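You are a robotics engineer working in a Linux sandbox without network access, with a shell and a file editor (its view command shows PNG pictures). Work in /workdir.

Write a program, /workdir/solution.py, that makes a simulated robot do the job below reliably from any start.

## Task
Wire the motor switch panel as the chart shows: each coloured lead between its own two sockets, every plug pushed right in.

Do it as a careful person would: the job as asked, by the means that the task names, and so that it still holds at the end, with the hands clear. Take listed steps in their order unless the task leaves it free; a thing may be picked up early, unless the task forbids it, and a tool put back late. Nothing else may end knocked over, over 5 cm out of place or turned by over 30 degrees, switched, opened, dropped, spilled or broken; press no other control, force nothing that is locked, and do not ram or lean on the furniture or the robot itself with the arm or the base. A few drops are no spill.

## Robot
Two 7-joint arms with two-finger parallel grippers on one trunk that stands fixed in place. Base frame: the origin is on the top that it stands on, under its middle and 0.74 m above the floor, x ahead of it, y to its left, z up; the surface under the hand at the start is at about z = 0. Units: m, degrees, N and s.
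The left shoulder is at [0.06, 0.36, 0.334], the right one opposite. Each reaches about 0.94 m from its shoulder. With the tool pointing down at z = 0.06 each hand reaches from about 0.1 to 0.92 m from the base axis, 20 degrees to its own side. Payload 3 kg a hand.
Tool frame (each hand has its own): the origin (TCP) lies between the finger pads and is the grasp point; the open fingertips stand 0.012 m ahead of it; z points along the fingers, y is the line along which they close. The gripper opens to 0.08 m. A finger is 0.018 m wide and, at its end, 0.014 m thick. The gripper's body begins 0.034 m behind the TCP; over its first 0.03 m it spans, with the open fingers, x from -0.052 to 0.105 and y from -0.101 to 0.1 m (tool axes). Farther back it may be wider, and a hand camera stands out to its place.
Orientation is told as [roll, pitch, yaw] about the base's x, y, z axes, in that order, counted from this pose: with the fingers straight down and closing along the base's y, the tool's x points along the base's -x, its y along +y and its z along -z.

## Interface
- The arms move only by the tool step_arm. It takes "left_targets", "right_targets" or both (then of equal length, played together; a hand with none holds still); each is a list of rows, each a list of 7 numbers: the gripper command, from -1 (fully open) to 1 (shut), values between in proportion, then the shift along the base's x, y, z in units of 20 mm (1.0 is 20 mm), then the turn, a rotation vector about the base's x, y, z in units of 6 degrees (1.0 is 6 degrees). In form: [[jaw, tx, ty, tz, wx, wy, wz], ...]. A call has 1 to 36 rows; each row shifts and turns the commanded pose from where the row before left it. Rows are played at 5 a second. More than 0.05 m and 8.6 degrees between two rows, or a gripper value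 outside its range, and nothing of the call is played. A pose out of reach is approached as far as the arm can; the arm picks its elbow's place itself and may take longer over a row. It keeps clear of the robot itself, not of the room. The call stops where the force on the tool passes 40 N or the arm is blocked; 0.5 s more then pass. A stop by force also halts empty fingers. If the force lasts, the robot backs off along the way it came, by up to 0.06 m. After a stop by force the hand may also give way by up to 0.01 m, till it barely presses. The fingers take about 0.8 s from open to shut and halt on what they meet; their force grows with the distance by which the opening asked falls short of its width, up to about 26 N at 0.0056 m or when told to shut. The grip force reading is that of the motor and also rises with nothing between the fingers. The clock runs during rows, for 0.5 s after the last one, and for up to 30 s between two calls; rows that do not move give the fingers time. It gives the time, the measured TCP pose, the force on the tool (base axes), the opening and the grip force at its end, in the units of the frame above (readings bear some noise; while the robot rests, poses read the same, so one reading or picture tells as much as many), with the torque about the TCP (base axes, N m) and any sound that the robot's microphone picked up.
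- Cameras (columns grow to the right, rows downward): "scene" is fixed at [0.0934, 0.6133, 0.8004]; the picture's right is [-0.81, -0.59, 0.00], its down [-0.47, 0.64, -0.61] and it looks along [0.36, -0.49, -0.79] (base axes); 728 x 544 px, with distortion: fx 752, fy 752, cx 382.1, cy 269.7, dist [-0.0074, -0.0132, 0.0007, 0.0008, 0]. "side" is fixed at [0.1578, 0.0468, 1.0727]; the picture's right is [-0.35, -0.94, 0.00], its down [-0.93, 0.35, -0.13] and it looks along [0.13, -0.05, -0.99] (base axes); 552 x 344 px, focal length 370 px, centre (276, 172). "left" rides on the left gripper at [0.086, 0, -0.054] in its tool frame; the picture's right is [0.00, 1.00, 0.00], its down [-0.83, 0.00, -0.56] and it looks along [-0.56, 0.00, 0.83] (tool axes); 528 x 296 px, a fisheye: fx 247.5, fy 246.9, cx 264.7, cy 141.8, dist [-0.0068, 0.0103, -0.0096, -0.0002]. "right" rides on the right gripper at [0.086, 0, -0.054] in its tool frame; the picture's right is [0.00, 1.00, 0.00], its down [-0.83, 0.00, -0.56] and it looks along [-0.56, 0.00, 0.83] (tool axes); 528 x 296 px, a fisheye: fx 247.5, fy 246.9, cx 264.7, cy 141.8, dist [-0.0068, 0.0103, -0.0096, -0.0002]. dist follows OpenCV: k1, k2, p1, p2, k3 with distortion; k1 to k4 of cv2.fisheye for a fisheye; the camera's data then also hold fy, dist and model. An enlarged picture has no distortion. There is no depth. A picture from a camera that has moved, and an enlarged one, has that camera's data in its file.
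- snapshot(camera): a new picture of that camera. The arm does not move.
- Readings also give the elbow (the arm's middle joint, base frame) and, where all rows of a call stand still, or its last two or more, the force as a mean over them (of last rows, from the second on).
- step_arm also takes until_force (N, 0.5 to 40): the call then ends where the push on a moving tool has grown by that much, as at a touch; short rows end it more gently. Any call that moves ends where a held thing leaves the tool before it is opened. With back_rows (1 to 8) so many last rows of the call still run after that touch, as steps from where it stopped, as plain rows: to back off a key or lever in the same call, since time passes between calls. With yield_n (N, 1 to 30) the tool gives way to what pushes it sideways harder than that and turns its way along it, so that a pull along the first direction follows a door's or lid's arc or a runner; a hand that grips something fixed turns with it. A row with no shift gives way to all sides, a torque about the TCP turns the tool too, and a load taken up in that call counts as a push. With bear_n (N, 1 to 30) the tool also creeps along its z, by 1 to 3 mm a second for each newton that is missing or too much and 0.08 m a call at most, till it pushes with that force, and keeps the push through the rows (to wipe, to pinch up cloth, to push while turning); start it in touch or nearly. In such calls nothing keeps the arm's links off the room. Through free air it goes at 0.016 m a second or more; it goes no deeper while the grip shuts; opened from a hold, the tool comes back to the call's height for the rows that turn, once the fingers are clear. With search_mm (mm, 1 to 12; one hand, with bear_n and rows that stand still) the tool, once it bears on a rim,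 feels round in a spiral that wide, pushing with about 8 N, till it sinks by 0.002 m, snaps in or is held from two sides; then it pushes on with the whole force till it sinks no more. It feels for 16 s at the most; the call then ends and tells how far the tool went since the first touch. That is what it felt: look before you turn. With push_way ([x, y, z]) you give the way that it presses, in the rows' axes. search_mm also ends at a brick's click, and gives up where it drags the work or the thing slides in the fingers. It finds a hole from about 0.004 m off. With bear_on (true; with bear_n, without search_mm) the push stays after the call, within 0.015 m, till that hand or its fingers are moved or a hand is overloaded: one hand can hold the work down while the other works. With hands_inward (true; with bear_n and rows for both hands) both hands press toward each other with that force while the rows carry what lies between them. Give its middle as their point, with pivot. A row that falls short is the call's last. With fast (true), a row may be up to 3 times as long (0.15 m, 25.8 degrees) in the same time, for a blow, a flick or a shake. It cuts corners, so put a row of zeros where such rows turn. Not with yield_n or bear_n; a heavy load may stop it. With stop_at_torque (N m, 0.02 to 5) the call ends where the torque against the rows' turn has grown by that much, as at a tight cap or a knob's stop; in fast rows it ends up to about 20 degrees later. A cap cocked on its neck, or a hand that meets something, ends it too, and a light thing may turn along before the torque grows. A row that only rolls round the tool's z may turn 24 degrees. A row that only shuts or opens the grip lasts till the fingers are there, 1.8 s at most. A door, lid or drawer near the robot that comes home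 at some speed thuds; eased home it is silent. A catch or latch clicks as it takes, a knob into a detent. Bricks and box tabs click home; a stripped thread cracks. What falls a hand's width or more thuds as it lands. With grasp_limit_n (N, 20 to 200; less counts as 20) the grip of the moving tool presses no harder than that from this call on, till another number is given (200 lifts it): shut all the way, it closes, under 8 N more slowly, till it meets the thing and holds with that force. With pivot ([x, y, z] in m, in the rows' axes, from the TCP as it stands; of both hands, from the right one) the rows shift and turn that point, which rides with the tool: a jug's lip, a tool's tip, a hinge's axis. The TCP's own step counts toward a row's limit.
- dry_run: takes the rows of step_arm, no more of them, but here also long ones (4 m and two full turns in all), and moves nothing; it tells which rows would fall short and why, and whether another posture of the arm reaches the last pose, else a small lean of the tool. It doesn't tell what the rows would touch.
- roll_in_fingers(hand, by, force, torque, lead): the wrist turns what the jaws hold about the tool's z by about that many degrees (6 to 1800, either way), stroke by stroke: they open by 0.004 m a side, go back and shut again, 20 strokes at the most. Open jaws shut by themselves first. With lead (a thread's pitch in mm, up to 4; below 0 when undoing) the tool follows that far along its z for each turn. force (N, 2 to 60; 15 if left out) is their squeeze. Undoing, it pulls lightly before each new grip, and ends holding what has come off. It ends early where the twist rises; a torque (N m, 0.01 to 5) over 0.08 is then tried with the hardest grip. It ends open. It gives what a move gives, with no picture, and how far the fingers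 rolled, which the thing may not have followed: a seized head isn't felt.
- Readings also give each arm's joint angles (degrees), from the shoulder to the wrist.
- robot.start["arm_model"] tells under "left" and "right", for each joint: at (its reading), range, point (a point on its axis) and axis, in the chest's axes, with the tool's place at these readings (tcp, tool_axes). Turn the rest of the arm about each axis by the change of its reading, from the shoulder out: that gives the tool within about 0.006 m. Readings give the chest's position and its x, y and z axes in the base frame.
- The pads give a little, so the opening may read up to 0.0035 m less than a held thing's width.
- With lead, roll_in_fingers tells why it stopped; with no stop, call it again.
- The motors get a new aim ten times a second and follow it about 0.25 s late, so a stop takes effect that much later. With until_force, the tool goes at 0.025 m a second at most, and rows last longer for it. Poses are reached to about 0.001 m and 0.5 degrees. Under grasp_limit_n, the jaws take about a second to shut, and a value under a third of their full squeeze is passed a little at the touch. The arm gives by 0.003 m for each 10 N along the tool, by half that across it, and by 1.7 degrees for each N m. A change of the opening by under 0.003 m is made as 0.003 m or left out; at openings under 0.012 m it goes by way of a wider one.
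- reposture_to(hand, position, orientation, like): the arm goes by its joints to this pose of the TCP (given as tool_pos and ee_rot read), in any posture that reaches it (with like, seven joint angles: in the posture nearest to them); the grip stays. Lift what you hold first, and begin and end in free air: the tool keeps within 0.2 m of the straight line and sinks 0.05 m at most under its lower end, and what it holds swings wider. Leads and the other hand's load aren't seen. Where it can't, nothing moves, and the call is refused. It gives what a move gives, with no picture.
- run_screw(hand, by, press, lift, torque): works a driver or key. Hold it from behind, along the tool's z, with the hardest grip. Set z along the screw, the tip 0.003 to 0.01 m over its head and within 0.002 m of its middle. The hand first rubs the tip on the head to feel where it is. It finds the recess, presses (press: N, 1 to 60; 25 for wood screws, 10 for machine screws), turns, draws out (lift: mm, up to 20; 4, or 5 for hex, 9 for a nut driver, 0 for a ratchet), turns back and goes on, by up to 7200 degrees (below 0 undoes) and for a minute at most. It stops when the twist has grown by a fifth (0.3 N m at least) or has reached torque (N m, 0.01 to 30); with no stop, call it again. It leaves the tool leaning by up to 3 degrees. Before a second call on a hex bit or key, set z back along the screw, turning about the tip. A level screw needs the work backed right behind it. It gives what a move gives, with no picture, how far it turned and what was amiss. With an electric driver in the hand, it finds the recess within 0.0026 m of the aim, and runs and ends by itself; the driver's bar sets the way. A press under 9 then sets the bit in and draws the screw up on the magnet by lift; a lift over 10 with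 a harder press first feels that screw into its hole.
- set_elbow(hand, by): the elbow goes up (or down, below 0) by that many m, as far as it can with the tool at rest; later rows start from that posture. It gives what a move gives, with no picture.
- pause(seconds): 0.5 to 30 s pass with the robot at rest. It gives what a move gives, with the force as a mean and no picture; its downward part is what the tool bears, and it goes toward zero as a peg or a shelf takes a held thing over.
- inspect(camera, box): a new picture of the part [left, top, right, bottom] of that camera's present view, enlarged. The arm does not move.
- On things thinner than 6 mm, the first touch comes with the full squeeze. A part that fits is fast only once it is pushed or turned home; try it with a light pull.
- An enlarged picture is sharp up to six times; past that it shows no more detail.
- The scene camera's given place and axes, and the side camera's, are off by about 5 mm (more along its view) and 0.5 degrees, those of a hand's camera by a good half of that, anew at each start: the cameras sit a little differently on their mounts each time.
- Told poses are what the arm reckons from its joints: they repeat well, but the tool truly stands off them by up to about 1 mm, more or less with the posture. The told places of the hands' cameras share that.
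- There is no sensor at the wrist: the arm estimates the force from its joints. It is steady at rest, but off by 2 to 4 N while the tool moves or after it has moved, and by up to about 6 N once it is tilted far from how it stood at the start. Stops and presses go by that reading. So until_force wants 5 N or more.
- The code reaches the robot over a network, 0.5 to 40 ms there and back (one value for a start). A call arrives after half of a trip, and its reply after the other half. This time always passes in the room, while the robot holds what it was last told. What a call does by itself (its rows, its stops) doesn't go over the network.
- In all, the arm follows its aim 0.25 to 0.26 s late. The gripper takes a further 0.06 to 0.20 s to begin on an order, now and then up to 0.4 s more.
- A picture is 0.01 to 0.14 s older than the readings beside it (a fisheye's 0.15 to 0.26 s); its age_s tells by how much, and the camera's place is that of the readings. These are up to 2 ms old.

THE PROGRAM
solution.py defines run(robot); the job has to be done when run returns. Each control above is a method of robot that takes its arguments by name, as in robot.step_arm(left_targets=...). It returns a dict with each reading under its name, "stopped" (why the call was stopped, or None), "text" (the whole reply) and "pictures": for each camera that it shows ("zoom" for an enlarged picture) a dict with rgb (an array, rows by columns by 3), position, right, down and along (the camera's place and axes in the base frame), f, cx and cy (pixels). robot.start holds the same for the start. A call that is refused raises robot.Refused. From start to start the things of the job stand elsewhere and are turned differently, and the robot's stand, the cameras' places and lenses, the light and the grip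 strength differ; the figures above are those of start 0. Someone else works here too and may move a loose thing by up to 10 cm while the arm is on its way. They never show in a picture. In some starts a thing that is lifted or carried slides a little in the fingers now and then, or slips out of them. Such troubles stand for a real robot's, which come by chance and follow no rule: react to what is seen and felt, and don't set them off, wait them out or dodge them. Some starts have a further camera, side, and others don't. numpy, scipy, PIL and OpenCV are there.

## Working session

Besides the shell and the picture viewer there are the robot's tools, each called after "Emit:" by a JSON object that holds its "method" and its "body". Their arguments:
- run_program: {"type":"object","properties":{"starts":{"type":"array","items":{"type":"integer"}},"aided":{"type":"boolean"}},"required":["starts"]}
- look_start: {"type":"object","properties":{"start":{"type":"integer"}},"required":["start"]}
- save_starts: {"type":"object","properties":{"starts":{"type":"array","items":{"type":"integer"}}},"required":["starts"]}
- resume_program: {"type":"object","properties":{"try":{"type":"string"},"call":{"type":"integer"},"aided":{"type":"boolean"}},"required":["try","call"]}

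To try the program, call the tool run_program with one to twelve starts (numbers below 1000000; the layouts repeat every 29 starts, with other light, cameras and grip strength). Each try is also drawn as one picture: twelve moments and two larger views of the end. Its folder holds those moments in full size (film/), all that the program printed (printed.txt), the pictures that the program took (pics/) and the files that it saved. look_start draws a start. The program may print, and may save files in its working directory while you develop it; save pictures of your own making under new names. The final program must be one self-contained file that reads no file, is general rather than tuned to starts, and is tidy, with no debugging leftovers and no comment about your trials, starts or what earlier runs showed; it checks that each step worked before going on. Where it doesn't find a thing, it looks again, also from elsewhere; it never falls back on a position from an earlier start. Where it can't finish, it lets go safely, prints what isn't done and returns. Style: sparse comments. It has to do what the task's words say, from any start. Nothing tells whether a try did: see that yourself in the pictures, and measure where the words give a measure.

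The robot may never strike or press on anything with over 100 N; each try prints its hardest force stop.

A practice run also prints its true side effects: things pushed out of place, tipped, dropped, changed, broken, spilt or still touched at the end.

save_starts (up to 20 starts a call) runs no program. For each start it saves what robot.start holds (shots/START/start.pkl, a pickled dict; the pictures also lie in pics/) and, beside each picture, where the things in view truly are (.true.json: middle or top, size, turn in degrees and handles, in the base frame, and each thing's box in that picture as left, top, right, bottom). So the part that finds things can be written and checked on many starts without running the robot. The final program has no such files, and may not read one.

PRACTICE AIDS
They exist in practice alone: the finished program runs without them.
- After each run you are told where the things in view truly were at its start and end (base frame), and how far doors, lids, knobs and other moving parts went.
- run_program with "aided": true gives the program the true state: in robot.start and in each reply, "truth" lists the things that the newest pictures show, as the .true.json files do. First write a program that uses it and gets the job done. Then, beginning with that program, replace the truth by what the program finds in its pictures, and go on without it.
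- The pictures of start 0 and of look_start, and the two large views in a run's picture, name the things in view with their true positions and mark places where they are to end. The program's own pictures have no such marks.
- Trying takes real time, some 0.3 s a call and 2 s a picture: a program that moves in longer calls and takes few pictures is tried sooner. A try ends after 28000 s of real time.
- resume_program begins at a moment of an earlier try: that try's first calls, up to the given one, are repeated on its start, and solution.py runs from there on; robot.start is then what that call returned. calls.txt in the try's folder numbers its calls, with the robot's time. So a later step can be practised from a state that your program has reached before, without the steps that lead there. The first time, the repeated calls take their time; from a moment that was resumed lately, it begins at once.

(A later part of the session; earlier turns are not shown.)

```bash
cd /workdir && cat src/h_plan.py src/g_arms.py
```

```text
# kind tells what is gripped: a loose "plug", the "cable", or a plug that is "seated" in the socket source.
# The rest of the lead lies to that side of it. The fingers come down run_in behind it and slide along it.
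Hold = namedtuple("Hold", "kind pose side source run_in", defaults=(0, None, 0.0))
# A place in the panel's frame for what is gripped: before a socket, or on the table if socket is None.
Goal = namedtuple("Goal", "cost u v socket")
Move = namedtuple("Move", "hand colour hold goals grasp goal socket")

# The hand's pitch, how far it grips behind the usual place, and the cost of doing so.
STANCES = ((0.0, 0.0, 0.0), (-0.13, 0.0, 0.4), (-0.25, 0.0, 0.8), (-0.25, 0.003, 1.8), (-0.32, 0.003, 3.0),
           (-0.3, 0.009, 2.0), (-0.42, 0.009, 3.0), (0.2, 0.0, 1.5), (0.38, 0.0, 2.5), (0.55, 0.0, 4.0))

# How a hanging lead is laid down: the hand's places (u, v toward the lead's side, z) from the goal's foot.
LAY_DOWN = ((0.05, 0.025, 0.23), (0.0, 0.0, 0.17), (-0.033, -0.007, 0.115), (-0.058, 0.0, 0.06))


def grasp_pose(plug, pitch, back=0.0):
    rise = GRIP_Z - BARREL + 0.007 * abs(pitch)
    return np.r_[plug[:3] + (GRIP_AT - back + rise * np.tan(pitch)) * unit(plug[3]) + rise * UP, plug[3], pitch]


def opening_for(skew):
    return OPENING - 2 * BARREL + (2 * BARREL + 0.018 * abs(np.sin(skew))) / np.cos(skew)


def approach_path(move):
    """Down to where the hand's camera looks closely at what is to be gripped."""
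    x, y, _ = move.grasp[:3] - 0.01 * unit(move.grasp[3])
    return [eased(move.hand, np.array([x, y, z, move.grasp[3], max(move.grasp[4], 0)])) for z in (0.185, 0.105)]


def landing(hold, grasp):
    return grasp - np.r_[hold.run_in * unit(hold.pose[3]), 0, 0]


def likeness(move, miss):
    """Cost of repeating parts of a move that went wrong."""
    same_hand = move.hand == miss.hand
    cost = 1.5 * (same_hand and move.socket is not None and move.socket == miss.socket)
    if np.linalg.norm(move.hold.pose[:3] - miss.hold.pose[:3]) < 0.01:
        cost += 1.5 + same_hand * (1 + (move.grasp[4] == miss.grasp[4])) + 3 * (move.hold.run_in == miss.hold.run_in)
    return cost


def aside(hand):
    return np.array([0.32, SIDES[hand] * 0.64, CARRY_Z, 0.0, 0.0])


class Planner:
    """Decides which lead to take next, by what, with which hand, and where to."""

    def __init__(self, panel, wiring):
        self.panel, self.wiring = panel, wiring
        self.order = sorted(COLOURS, key=lambda c: (not self.is_long(c), np.abs(self.span(c)).max()))
        self.filled = {}
        self.tries, self.fumbles = Counter(), Counter()
        self.misses = []
        # A cable keeps a kink behind the plug that it hung from, and lies down best if that one is taken again.
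        self.hung_by = {}

    def free_sockets(self, colour):
        return [socket for socket in self.wiring[colour] if socket not in self.filled]

    def loose_leads(self):
        return [colour for colour in COLOURS if len(self.free_sockets(colour)) == 2]

    def span(self, colour):
        return SOCKETS[self.wiring[colour]][::-1]

    def is_long(self, colour):
        return np.ptp(self.span(colour)) > 0.2

    def lane_cost(self, colour, v):
        """How much a plug laid down at v would come to lie on other leads that are wired by then."""
        earlier = {socket: c for c in self.order[:self.order.index(colour)] for socket in self.wiring[c]}
        gaps = [1.0]
        for socket, wired in {**earlier, **self.filled}.items():
            low, high = (SOCKETS[socket],) * 2 if self.is_long(wired) else self.span(wired)
            gaps += [max(low - v, v - high)] * (wired != colour)
        return np.clip((0.06 - min(gaps)) / 0.035, 0, 1)

    def blockers(self, survey, colour):
        """Loose leads where this one is to be laid, or on top of it."""
        low, high = self.span(colour)
        zone = survey.zone((-0.17, 0), (low - 0.035, high + 0.035))
        if not self.is_long(colour):
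            lanes = [v + side * LEG_GAP for v in (low, high) for side in (-1, 1)]
            lane = min(lanes, key=lambda v: self.lane_cost(colour, v) + 0.2 * (not low < v < high))
            zone |= survey.zone((-0.2, 0), (min(low, lane) - 0.025, max(high, lane) + 0.025))
        loose = [c for c in self.loose_leads() if c != colour and self.tries[c, "park"] < 4]
        return [c for c in loose if (survey.loose_lead(c) & zone).sum() > 12 or survey.lies_on(c, colour)]

    def agenda(self, survey):
        """Leads that could be taken now, the best first, and whether each only has to be put out of the way."""
        todo = [c for c in self.order if self.free_sockets(c)]
        ready = [c for c in todo if len(self.free_sockets(c)) == 1]
        for i, colour in enumerate(todo):
            low, high = self.span(colour)
            waits = any(self.is_long(c) or (self.span(c)[0] < high and self.span(c)[1] > low) for c in todo[:i])
            if colour not in ready and not waits and not self.blockers(survey, colour):
                ready.append(colour)
        blockers = self.blockers(survey, todo[0])
        order = sorted(blockers, key=lambda b: sum(survey.lies_on(c, b) for c in blockers))
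        return [(c, False) for c in ready] + [(c, True) for c in order] + [(c, False) for c in todo if c not in ready]

    def hand_is_clear(self, pose):
        """Whether the gripper's body stays off the table, the panel and the plugs in it."""
        u, v, z = self.panel.local(pose[:3] + HAND_BODY @ attitude(*pose[3:]).T).T
        height = np.where((u > -0.003) & (u < PANEL_DEPTH) & (np.abs(v) < 0.3), 0.085, 0.016)
        height[(u > 0.025) & (u < PANEL_DEPTH) & (v > 0.015) & (v < 0.18)] = 0.099
        height[(u > 0.025) & (u < PANEL_DEPTH) & (v > -0.3) & (v < -0.19)] = 0.132
        for socket in self.filled:
            height[(u > -0.031) & (u < -0.003) & (np.abs(v - SOCKETS[socket]) < 0.01)] = 0.057
        return bool((z > height).all())

    def fingers_are_clear(self, pose, opening):
        """Whether the fingertips come down past the panel's board and the stiff ends of the leads in it."""
        beside = opening / 2 + np.arange(-0.002, 0.018, 0.003)
        tips = lattice([-0.01, 0, 0.01], np.r_[beside, -beside], [0.012]).reshape(-1, 3)
        u, v, z = self.panel.local(pose[:3] + tips @ attitude(*pose[3:]).T).T
        board = (u > -0.014) & (np.abs(v) < PANEL_HALF + 0.003) & (z < 0.016)
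        leads = (u > -0.055) & (np.abs(v[:, None] - SOCKETS[list(self.filled)]) < 0.003).any(1)
        return not ((board | leads) & (u < PANEL_DEPTH)).any()

    def crowding(self, survey, colour, kind, pose):
        """Cost of the other things that lie where the fingers are to come down."""
        spots = lattice(GRIP_AT + np.linspace(-0.011, 0.011, 12), np.arange(-0.025, 0.026, 0.002)).reshape(-1, 2)
        points = pose[:3] + spots @ [unit(pose[3]), unit(pose[3] + np.pi / 2)]
        beside = np.abs(spots[:, 1]) > (0.012 if kind == "plug" else 0.008)
        ink = [survey.at(survey.ink[c] * survey.lead(c), points) * (c != colour or beside) for c in COLOURS]
        return np.max(ink, 0).sum() / 4

    def clear_grasp(self, hold, pitch, back):
        """A grasp with room for the hand, or None. Near the panel the hand stays squarer to it than the plug."""
        skew = wrap(hold.pose[3] - self.panel.yaw)
        for slack in np.sign(skew) * np.arange(0, min(abs(skew) + 0.25, 0.85), 0.1):
            grasp = grasp_pose(hold.pose, pitch, back) - [0, 0, 0, slack, 0]
            if all(self.fingers_are_clear(pose, opening_for(slack)) and self.hand_is_clear(pose)
                   for pose in (grasp, landing(hold, grasp))):
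                return grasp
        return None

    def carry_legs(self, move, grasp):
        """Lift, transfer and way down to the goal. A loose lead is lifted clear, touches down with its
        far plug and is drawn backwards, so that this plug comes to lie flat beside the held one."""
        def at(u, v, z):
            return eased(move.hand, self.panel.pose(u, v, z, grasp[4]))

        def above(z):
            back = np.clip(u0 + 0.05, 0, 0.03) * (abs(v0) < PANEL_HALF + 0.1) * min(z / 0.1, 1)
            return eased(move.hand, np.r_[grasp[:2] - back * self.panel.inward[:2], max(z, grasp[2]), grasp[3:]])

        (u0, v0, _), (u1, v1, _) = self.panel.local(np.array([grasp[:3], move.goal[:3]]))
        last = [move.goal + [0, 0, 0.02 * (move.socket is None), 0, 0]]
        if self.is_long(move.colour) or (move.hold.kind == "plug" and len(self.free_sockets(move.colour)) == 1):
            us = np.linspace(min(u0, -0.065), min(u1, -0.065), 4)
            return [], [], [above(0.05)] + [at(u, v, 0.085) for u, v in zip(us, np.linspace(v0, v1, 4))] + last
        lay_down = [(u1 + u, v1 + v * move.hold.side, z) for u, v, z in LAY_DOWN]
        land, lane, _ = lay_down[0]
        lift = [above(0.06), above(0.13), above(0.2), at(max(u0, -0.07), v0, CARRY_Z)]
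        transfer = [at(-0.03, v0, CARRY_Z)] * int(u0 > -0.03) + [at(-0.03, lane, CARRY_Z), at(land, lane, CARRY_Z)]
        return lift, transfer, [at(*place) for place in lay_down] + last

    def route(self, move):
        """The poses up to the grasp, and those after it."""
        return ([*approach_path(move), landing(move.hold, move.grasp), move.grasp],
                [*sum(self.carry_legs(move, move.grasp), []), move.goal])

    def seated_hold(self, socket, depth=TIP - FRONT):
        return Hold("seated", self.panel.pose(depth - TIP, SOCKETS[socket], SOCKET_Z), source=socket)

    def plug_holds(self, survey, colour, plug):
        """Straight down on a plug, or, where it is hemmed in, down behind it or before it."""
        def crowding(run_in):
            return self.crowding(survey, colour, "plug", plug - np.r_[run_in * unit(plug[3]), 0, 0])

        run_ins = [min(lengths, key=lambda length: crowding(length) + 30 * abs(length))
                   for lengths in ((0.02, 0.035, 0.05), (-0.012, -0.024, -0.036))]
        return [(crowding(0), Hold("plug", plug))] + [
            (3 + 0.3 * crowding(0) + crowding(run_in), Hold("plug", plug, run_in=run_in)) for run_in in run_ins]

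    def holds(self, survey, colour):
        """Places to take a lead by, each with its cost."""
        free = self.free_sockets(colour)
        found = [hold for plug in survey.plugs(colour)[:len(free)] for hold in self.plug_holds(survey, colour, plug)]
        if len(free) == 2 or self.is_long(colour):
            spots = [(9 + 2 * self.tries[colour, "cable"] + self.crowding(survey, colour, "cable", pose),
                      Hold("cable", pose)) for pose in survey.cable_spots(colour)]
            found += sorted(spots, key=first)[:4]
        else:
            found += [(14, self.seated_hold(socket)) for socket in self.wiring[colour] if socket in self.filled]
        lead = self.panel.place(survey.grid[survey.loose_lead(colour)])
        for cost, hold in found:
            across = np.clip((lead - hold.pose[:3]) @ unit(hold.pose[3] + np.pi / 2), -0.04, 0.04).sum()
            side = 1 if across > 0 else -1
            if hold.kind == "seated":
                side = self.hung_by.get(colour, 1) * (-1) ** self.tries[colour, "seated"]
            cost += 2 * (len(free) == 2 and side == -self.hung_by.get(colour, 0))
            cost += 5 * self.fumbles[colour, hold.kind]
            cost += 12 * (hold.kind == "plug" and survey.is_pinned(colour, hold.pose))
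            yield cost, hold._replace(pose=np.r_[hold.pose[:3], wrap(hold.pose[3]), 0], side=side)

    def wiring_cost(self, colour, side, hand):
        """Cost of plugging a lead in with that hand if it lay handy, and the hand's pitch for that."""
        hold = Hold("plug", self.panel.pose(0.06, SIDES[hand] * 0.45, BARREL), side)
        ways = self.ways(colour, hold, self.socket_goals(colour, hold), [hand])
        return min(((cost, move.grasp[4]) for cost, move in ways), default=(np.inf, 0.0))

    def fetching_cost(self, hand, u, v, pitch=0.0):
        low, high = (self.panel.pose(u - 0.02, v, z, pitch) for z in (GRIP_Z, 0.2))
        return strain(hand, [low, eased(hand, high)]) if self.hand_is_clear(low) else np.inf

    def parking_goals(self, survey, colour, side):
        """Free places beside the panel for a whole lead, from where it can be wired later."""
        free = np.maximum(survey.bare, ndimage.binary_dilation(survey.loose_lead(colour), iterations=3))
        wiring = [(hand, s != side, *self.wiring_cost(colour, s, hand)) for hand, s in product(HANDS, (-1, 1))]
        goals, efforts = [], []
        for u, v, sign in product((-0.1, -0.04, 0.02, 0.08), np.arange(0.38, 0.66, 0.03), (-1, 1)):
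            vs = (sign * v - side * 0.045, sign * v + side * 0.1)
            if 0.36 < np.abs(vs).min() and np.abs(vs).max() < survey.VS[-1]:
                litter = 1 - free[survey.zone((u - 0.18, u + 0.04), vs)].mean()
                efforts.append({hand: self.fetching_cost(hand, u, sign * v) for hand in HANDS})
                later = min(cost + 2 * far + self.fetching_cost(hand, u, sign * v + far * side * LEG_GAP, pitch)
                            for hand, far, cost, pitch in wiring)
                goals.append(Goal(300 * litter + 2 * abs(u + 0.04) + min(later, 18), u, sign * v, None))
        best = {goals[i] for hand, sign in product(HANDS, (-1, 1))
                for i in np.argsort([g.cost + e[hand] + 99 * (sign * g.v < 0) for g, e in zip(goals, efforts)])[:2]
                if goals[i].cost + efforts[i][hand] < 30}
        return sorted(best)

    def resting_goals(self, survey, colour, hold):
        """Places on the table. The long lead, and a lead with one plug in, are only drawn back from the panel."""
        u0, v0, _ = self.panel.local(hold.pose[:3])
        seated = [SOCKETS[socket] for socket in self.wiring[colour] if socket in self.filled]
        if self.is_long(colour):
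            return [Goal(0, min(u0 - 0.04, -0.13) if u0 > -0.17 else -0.11, v0, None)]
        if hold.kind == "seated" or not seated:
            if (colour, hold.side) not in survey.parking:
                survey.parking[colour, hold.side] = self.parking_goals(survey, colour, hold.side)
            return [Goal(cost + abs(v - v0), u - 0.05 * (hold.kind == "cable"), v, None)
                    for cost, u, v, _ in survey.parking[colour, hold.side]]
        goals = [Goal(self.crowding(survey, colour, "plug", self.panel.pose(u, v, BARREL)) / 2
                      + 15 * abs(v - v0) + 2 * self.lane_cost(colour, v), u, v, None)
                 for u, v in product((-0.072, -0.09), seated[0] + np.array([-0.07, -0.05, 0.05, 0.07]))]
        return sorted(goals, key=lambda goal: goal.cost)[:3]

    def socket_goals(self, colour, hold):
        v0 = self.panel.local(hold.pose[:3])[1]
        sockets = [s for s in self.wiring[colour] if s not in self.filled or s == hold.source]
        goals = []
        for socket in sockets:
            crossed = hold.side * (SOCKETS[sockets].mean() - SOCKETS[socket]) < 0
            if len(sockets) == 1:
                cost = 0
            elif self.is_long(colour):
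                cost = 20 * crossed + 25 * abs(SOCKETS[socket] - v0) * (abs(SOCKETS[socket] - v0) < 0.2)
            else:
                cost = 1.5 * crossed + 30 * self.lane_cost(colour, SOCKETS[socket] + hold.side * LEG_GAP)
            cost += 3 * (self.tries[socket, "seated"] - min(self.tries[s, "seated"] for s in sockets))
            cost += 5 * self.tries[colour, "seated"] * (hold.kind == "seated")
            goals.append(Goal(cost, -TIP - STANDOFF, SOCKETS[socket], socket))
        return goals

    def ways(self, colour, hold, goals, hands=HANDS):
        """Moves from this hold to one of the goals that leave room for the hand, each with its cost."""
        for pitch, back, extra in STANCES:
            grasp = self.clear_grasp(hold, pitch, back)
            if grasp is None:
                continue
            skew = abs(grasp[3] - hold.pose[3])
            extra += 5 * skew + 12 * max(0.0, skew - 0.5)
            extra += not self.hand_is_clear(grasp + np.r_[0.004 * self.panel.inward, 0, 0])
            grasp[3] = wrap(grasp[3])
            for cost, u, v, socket in goals:
                if socket is None:
                    goal = end = grasp_pose(self.panel.pose(u, v, BARREL + 0.001), pitch, back)
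                else:
                    goal = grasp_pose(self.panel.pose(u, v, SOCKET_Z - 0.008 + 0.022 * pitch), pitch, back)
                    end = grasp_pose(self.panel.pose(0.005 - FRONT, v, SOCKET_Z), pitch, back)
                if (socket is not None and back > 0.005) or not self.hand_is_clear(end):
                    continue
                for hand, turns in product(hands, {0, -int(np.sign(grasp[3])) * int(abs(grasp[3]) > 1.5)}):
                    move = Move(hand, colour, hold, goals, grasp + [0, 0, 0, 2 * np.pi * turns, 0], goal, socket)
                    effort = strain(hand, sum(self.route(move), []) + [end]) + abs(turns)
                    effort += max(0.0, -SIDES[hand] * grasp[1], -SIDES[hand] * goal[1])
                    yield cost + extra + effort + sum(likeness(move, miss) for miss in self.misses), move

    def moves(self, survey, colour, park):
        """Ways to get on with this lead, each with its cost."""
        for base, hold in self.holds(survey, colour):
            goals = [] if park or hold.kind == "cable" else self.socket_goals(colour, hold)
            detour = 0 if park else 5 + 4 * self.tries[colour, "park"]
            goals += [goal._replace(cost=goal.cost + detour) for goal in self.resting_goals(survey, colour, hold)]
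            yield from ((base + cost, move) for cost, move in self.ways(colour, hold, goals))


def wrist_places(hand, poses):
    """Distances of the wrist from the arm's own shoulder and from the other shoulder's axis, and its bend."""
    yaw, pitch = poses[..., 3], poses[..., 4]
    tool = -np.stack([np.sin(pitch) * np.cos(yaw), np.sin(pitch) * np.sin(yaw), np.cos(pitch)], -1)
    own, far = (poses[..., :3] - 0.207 * tool - SHOULDER * [1, side * SIDES[hand], 1] for side in (1, -1))
    along, across = (own * tool).sum(-1), np.linalg.norm(np.cross(own, tool), axis=-1) - 0.088
    spans = np.hypot(along, across)
    opening = np.arccos(np.clip((spans ** 2 + FOREARM ** 2 - UPPER_ARM ** 2) / (2 * spans * FOREARM), -1, 1))
    return spans, np.linalg.norm(far[..., :2], axis=-1), np.arctan2(across, along) - opening - 0.2


def strain(hand, path):
    """Zero in the middle of the arm's reach, 3 at its limits, high where only a twisted arm gets, else infinite."""
    poses = np.linspace(path[:-1], path[1:], 5)
    spans, gaps, bends = wrist_places(hand, poses)
    near, far = (0.28 - spans.min()) / 0.055, max(0.0, (spans.max() - 0.65) / 0.05, (0.245 - gaps.min()) / 0.04)
    if near > 2.2 or far > 1.25:
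        return np.inf
    twist = np.maximum(0.42 - spans, 0) * (3 + 14 * np.maximum(np.abs(poses[..., 3]) - 0.5, 0))
    return 2 * max(near, far) ** 2 + 8 * (near > 1.25) + twist.max() + 4 * max(0.0, 0.25 - bends.min())


def eased(hand, pose):
    """The pose, leant just enough to be well within the arm's reach."""
    leant = pose + np.outer(np.outer(np.arange(0, 0.56, 0.05), [1, -1]), [0, 0, 0, 0, 1])
    leant = leant[np.abs(leant[:, 4]) <= max(0.36, abs(pose[4]))]
    spans, gaps, _ = wrist_places(hand, leant)
    return leant[np.argmin(np.maximum(np.abs(spans - 0.47), 0.22) + np.maximum(0.24 - gaps, 0))]


class Arms:
    """Moves the hands through poses (x, y, z, yaw, pitch) and takes their pictures."""

    def __init__(self, robot):
        self.robot, self.state, self.sounds = robot, robot.start, set()
        self.opening = dict.fromkeys(HANDS, 0.08)
        self.mount = dict.fromkeys(HANDS, np.zeros((2, 3)))
        self.aim, self.aim_axes = dict.fromkeys(HANDS, np.zeros(5)), {}
        for hand in HANDS:
            self.take_up(hand)

    def frame(self, hand):
        roll, pitch, yaw = np.radians(self.state[hand + "_ee_rot"])
        return np.array(self.state[hand + "_tool_pos"]), attitude(yaw, pitch, roll)

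    def width(self, hand):
        return self.state[hand + "_gripper_width"]

    def force(self, hand):
        return np.array(self.state[hand + "_force"])

    def lag(self, hand):
        """From where the hand is to where it is aimed."""
        return self.aim[hand][:3] - self.frame(hand)[0]

    def shifted(self, hand, shift):
        return self.aim[hand] + np.r_[shift, 0, 0]

    def take_up(self, hand):
        """Makes the measured pose the one that the next rows start from."""
        position, self.aim_axes[hand] = self.frame(hand)
        _, pitch, yaw = np.radians(self.state[hand + "_ee_rot"])
        self.aim[hand] = np.r_[position, self.aim[hand][3] + wrap(yaw - self.aim[hand][3]), pitch]

    def rows(self, paths, step, turn, settle=0, smooth=1):
        """Rows for step_arm. smooth spreads each change of speed, also at the end of a call, over that many rows."""
        tracks = {}
        for hand, path in paths.items():
            poses, jaw = [self.aim[hand]], 1 - self.opening[hand] / 0.04
            for goal in path:
                change = goal - poses[-1]
                count = int(max(np.linalg.norm(change[:3]) / step, np.linalg.norm(change[3:]) / turn)) + 1
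                poses += list(np.linspace(poses[-1], goal, count + 1)[1:])
            repeats = np.ones(len(poses), int)
            repeats[::CALL_ROWS + 1 - smooth] = repeats[-1] = smooth
            poses = np.lib.stride_tricks.sliding_window_view(np.repeat(poses, repeats, 0), smooth, 0).mean(-1)
            axes = [self.aim_axes[hand]] + [attitude(*pose[3:]) for pose in poses[1:]]
            spins = [Rotation.from_matrix(b @ a.T).as_rotvec(degrees=True) for a, b in zip(axes, axes[1:])]
            tracks[hand] = [np.r_[jaw, shift[:3] / 0.02, spin / 6].tolist()
                            for shift, spin in zip(np.diff(poses, axis=0), spins)], [jaw] + [0.0] * 6
        length, rows = max(len(track) for track, _ in tracks.values()), {}
        for hand, (track, rest) in tracks.items():
            # A hand that goes toward the other one lets that one leave first.
            wait = (length - len(track)) * (SIDES[hand] * sum(row[2] for row in track) < 0)
            rows[hand + "_targets"] = [rest] * wait + track + [rest] * (length - len(track) - wait + settle)
        return rows

    def can_reach(self, paths):
        try:
            return "every row is in reach" in self.robot.dry_run(**self.rows(paths, 0.2, 1.0))["text"]
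        except self.robot.Refused:
            return False

    def order(self, control, **arguments):
        """Calls a control that moves the arms; returns why it was refused or cut short, or None."""
        try:
            self.state = control(**arguments)
        except self.robot.Refused as refusal:
            return str(refusal)
        self.sounds.update(sound for sound in ("snap", "pop") if sound in str(self.state.get("heard")))
        return self.state["stopped"] or ("out of reach" if "out of reach" in self.state["text"] else None)

    def play(self, paths, step=0.045, settle=0, smooth=1, **options):
        """Returns why the motion was stopped, or None."""
        rows = self.rows(paths, step, 0.11, settle, smooth)
        for start in range(0, max(map(len, rows.values())), CALL_ROWS):
            part = {key: track[start:start + CALL_ROWS] for key, track in rows.items()}
            stopped = self.order(self.robot.step_arm, **part, **options)
            if stopped:
                for hand in paths:
                    self.take_up(hand)
                return stopped
        for hand, path in paths.items():
            if len(path):
                self.aim[hand], self.aim_axes[hand] = path[-1], attitude(*path[-1][3:])
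        return None

    def move(self, paths, **options):
        """A motion that is to meet nothing on its way."""
        stopped = self.play(paths, **options)
        astray = {hand: path[-1:] for hand, path in paths.items()
                  if np.linalg.norm(self.lag(hand)) > 0.004 and np.linalg.norm(self.force(hand)) < 9}
        for hand in astray:
            self.take_up(hand)
        if astray:
            stopped = self.play(astray, settle=2)
        if stopped:
            raise Trouble(f"a motion was stopped: {stopped}")
        if max(np.linalg.norm(self.lag(hand)) for hand in paths) > 0.008:
            raise Trouble("a hand fell short")

    def is_twisted(self, hand):
        joints = self.state[hand + "_joint angles"]
        return max(abs(joints[2]), abs(joints[4])) > 45

    def reposture(self, hand, pose):
        """Goes to the pose in an easy posture; only in free air."""
        self.order(self.robot.reposture_to, hand=hand, position=pose[:3].tolist(),
                   orientation=np.degrees([0, pose[4], wrap(pose[3])]).tolist(), like=EASY_POSTURE)
        self.aim[hand] = pose
        self.take_up(hand)

    def grip(self, hand, opening):
        self.opening[hand] = opening
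        self.play({hand: []}, settle=1)

    def view(self, hand, box=None):
        if box is None:
            picture = self.robot.snapshot(camera=hand)["pictures"][hand]
        else:
            picture = self.robot.inspect(camera=hand, box=box)["pictures"]["zoom"]
        return View(picture, *self.mount[hand] @ self.frame(hand)[1].T)

    def fingers(self, hand):
        return finger_solids(*self.frame(hand), self.width(hand))
```

```bash
cd /workdir && P=runs/063_start687026/pics; cat dev/mont.py | head -30; python3 dev/mont.py tmp/a.png 3 1 $P/160_left.png $P/164_right.png $P/180_left.png $P/181_right.png $P/184_right.png $P/194_zoom.png $P/205_left.png $P/206_right.png $P/218_zoom.png $P/229_left.png $P/230_right.png $P/246_left.png
```

```text
import sys,cv2,numpy as np
def mont(files,cols,out,scale=1.0,labels=None):
    ims=[cv2.imread(f) if isinstance(f,str) else f for f in files]
    h=max(i.shape[0] for i in ims if i is not None); w=max(i.shape[1] for i in ims if i is not None)
    rows=(len(ims)+cols-1)//cols
    M=np.zeros((rows*h,cols*w,3),np.uint8)
    for k,i in enumerate(ims):
        if i is None: continue
        i=i.copy()
        if labels: cv2.putText(i,str(labels[k]),(5,20),0,0.7,(0,255,255),2)
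        M[k//cols*h:k//cols*h+i.shape[0],k%cols*w:k%cols*w+i.shape[1]]=i
    if scale!=1: M=cv2.resize(M,None,fx=scale,fy=scale,interpolation=cv2.INTER_AREA if scale<1 else cv2.INTER_CUBIC)
    cv2.imwrite(out,M)
if __name__=='__main__':
    mont(sys.argv[4:],int(sys.argv[2]),sys.argv[1],float(sys.argv[3]),labels=[f.split('/')[-1][:12] if 'shots' not in f else f.split('/')[1] for f in sys.argv[4:]])
```

View /workdir/tmp/a.png

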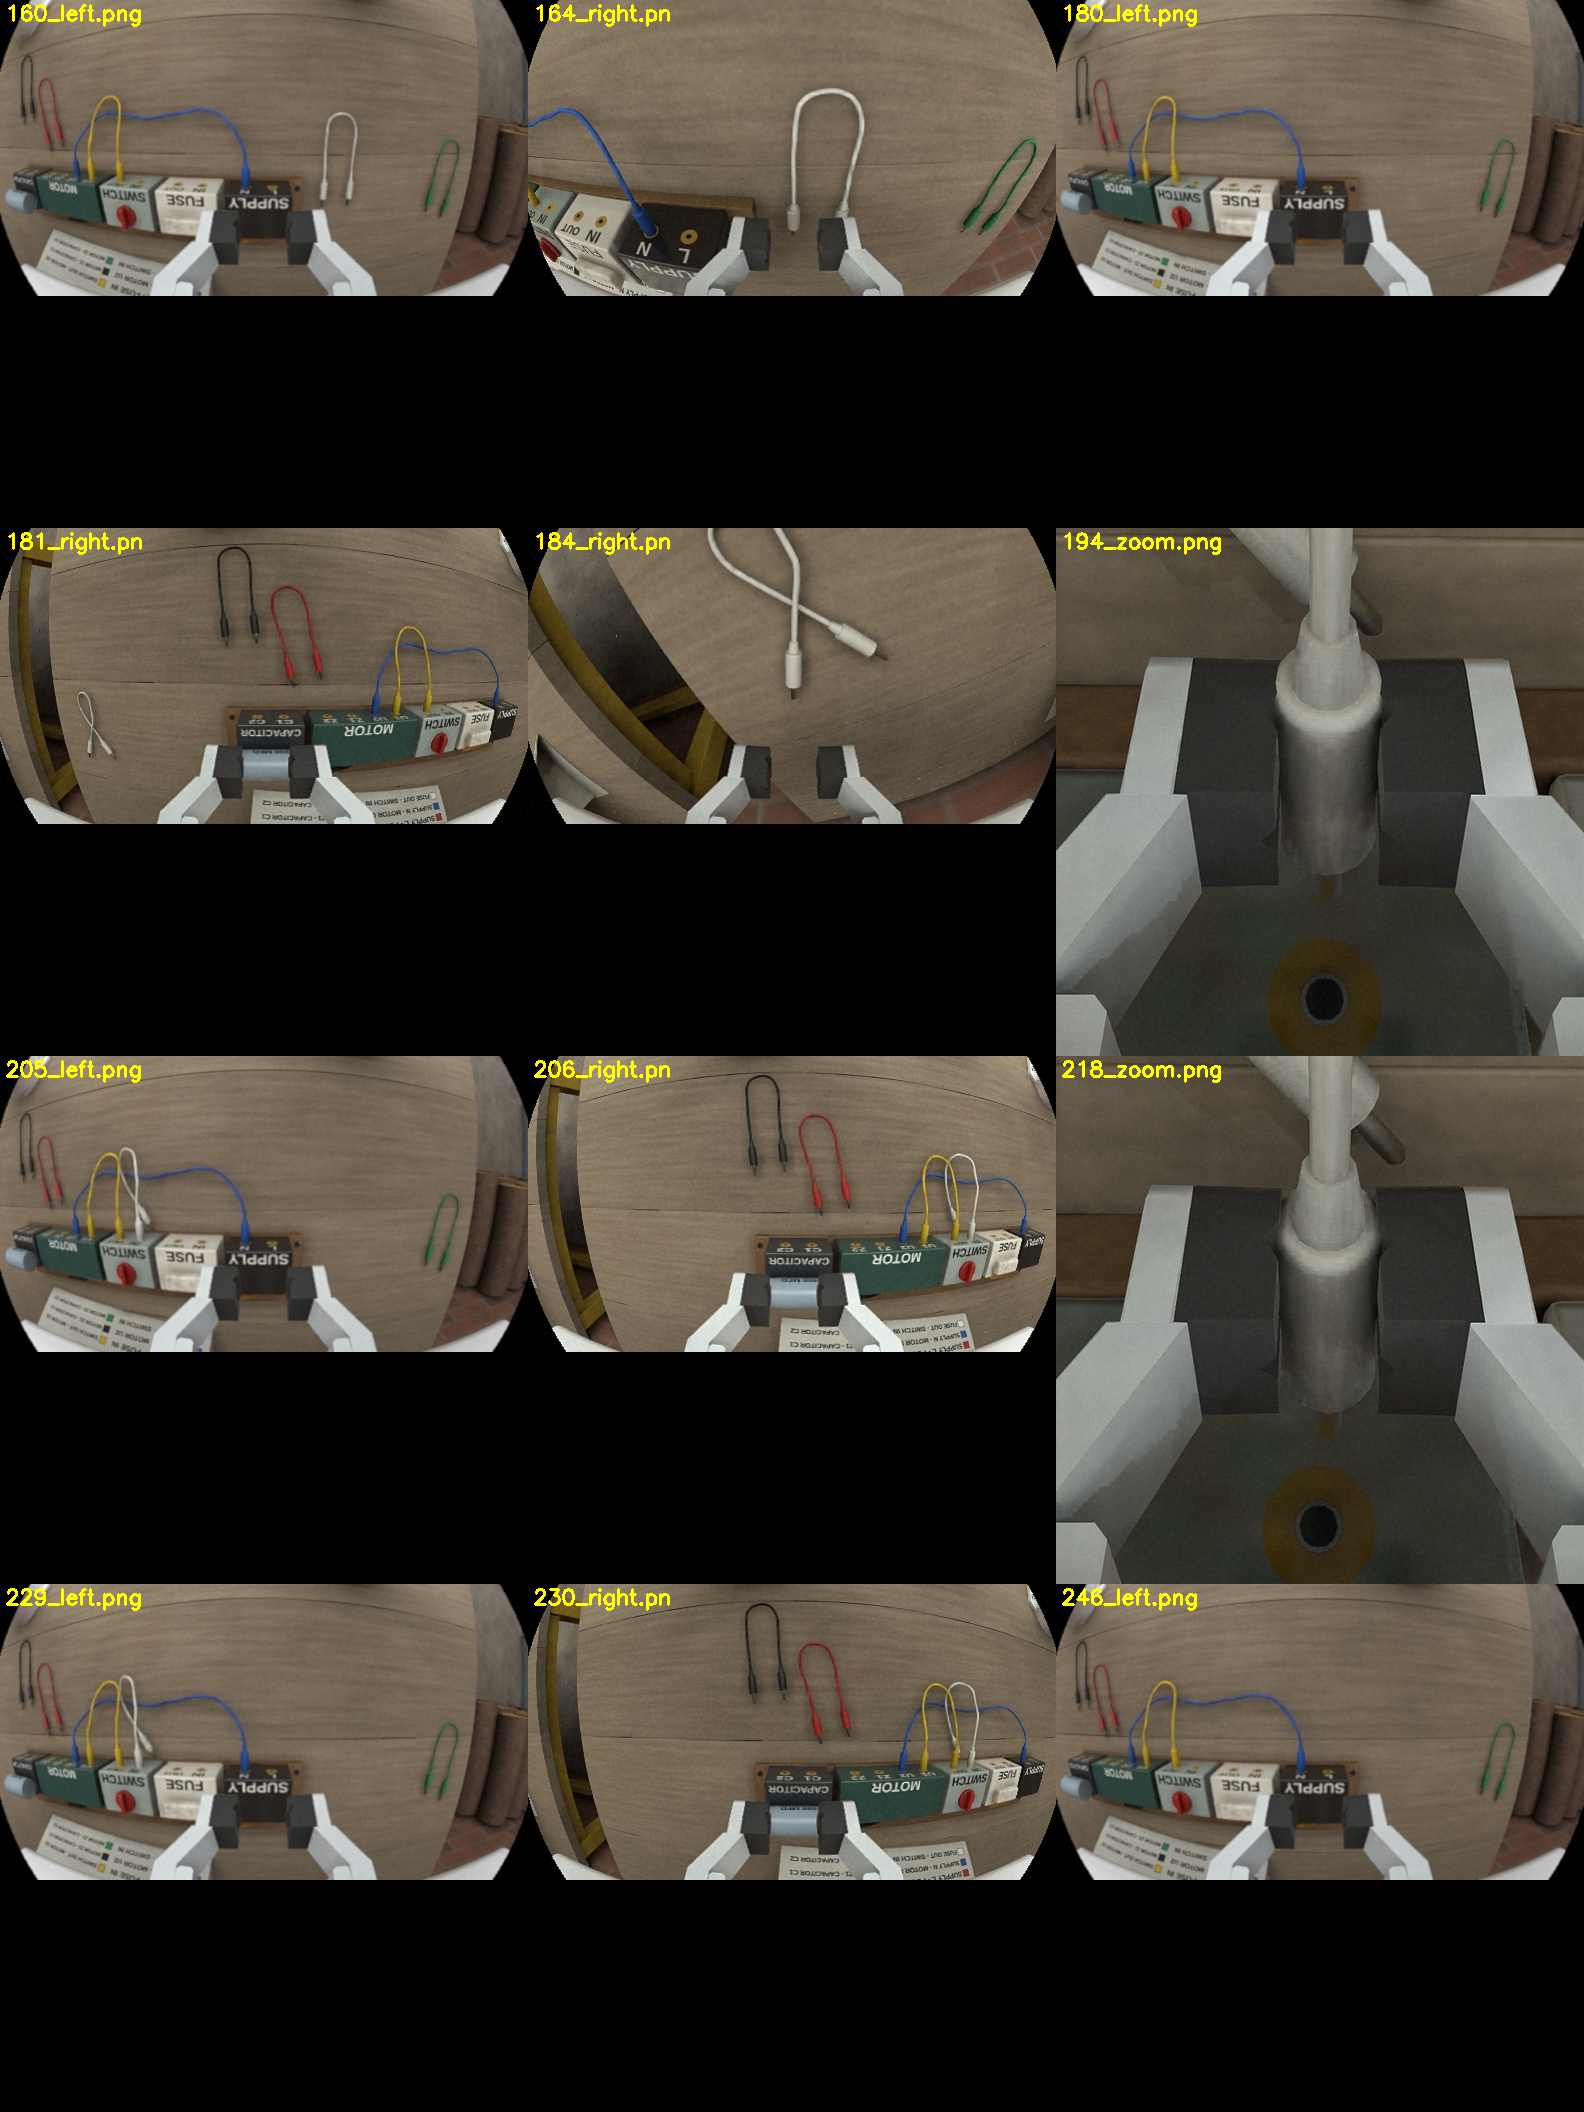

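```bash
cd /workdir && P=runs/063_start687026/pics; python3 dev/mont.py tmp/a.png 3 1 $P/247_right.png $P/250_right.png $P/271_left.png $P/275_right.png $P/287_left.png $P/291_right.png $P/301_left.png $P/305_left.png $P/323_left.png $P/327_right.png $P/341_left.png $P/345_left.png $P/356_right.png $P/375_left.png $P/381_left.png $P/385_right.png $P/407_left.png $P/425_left.png $P/441_left.png $P/445_left.png $P/471_left.png
```

```text
(no output)
```

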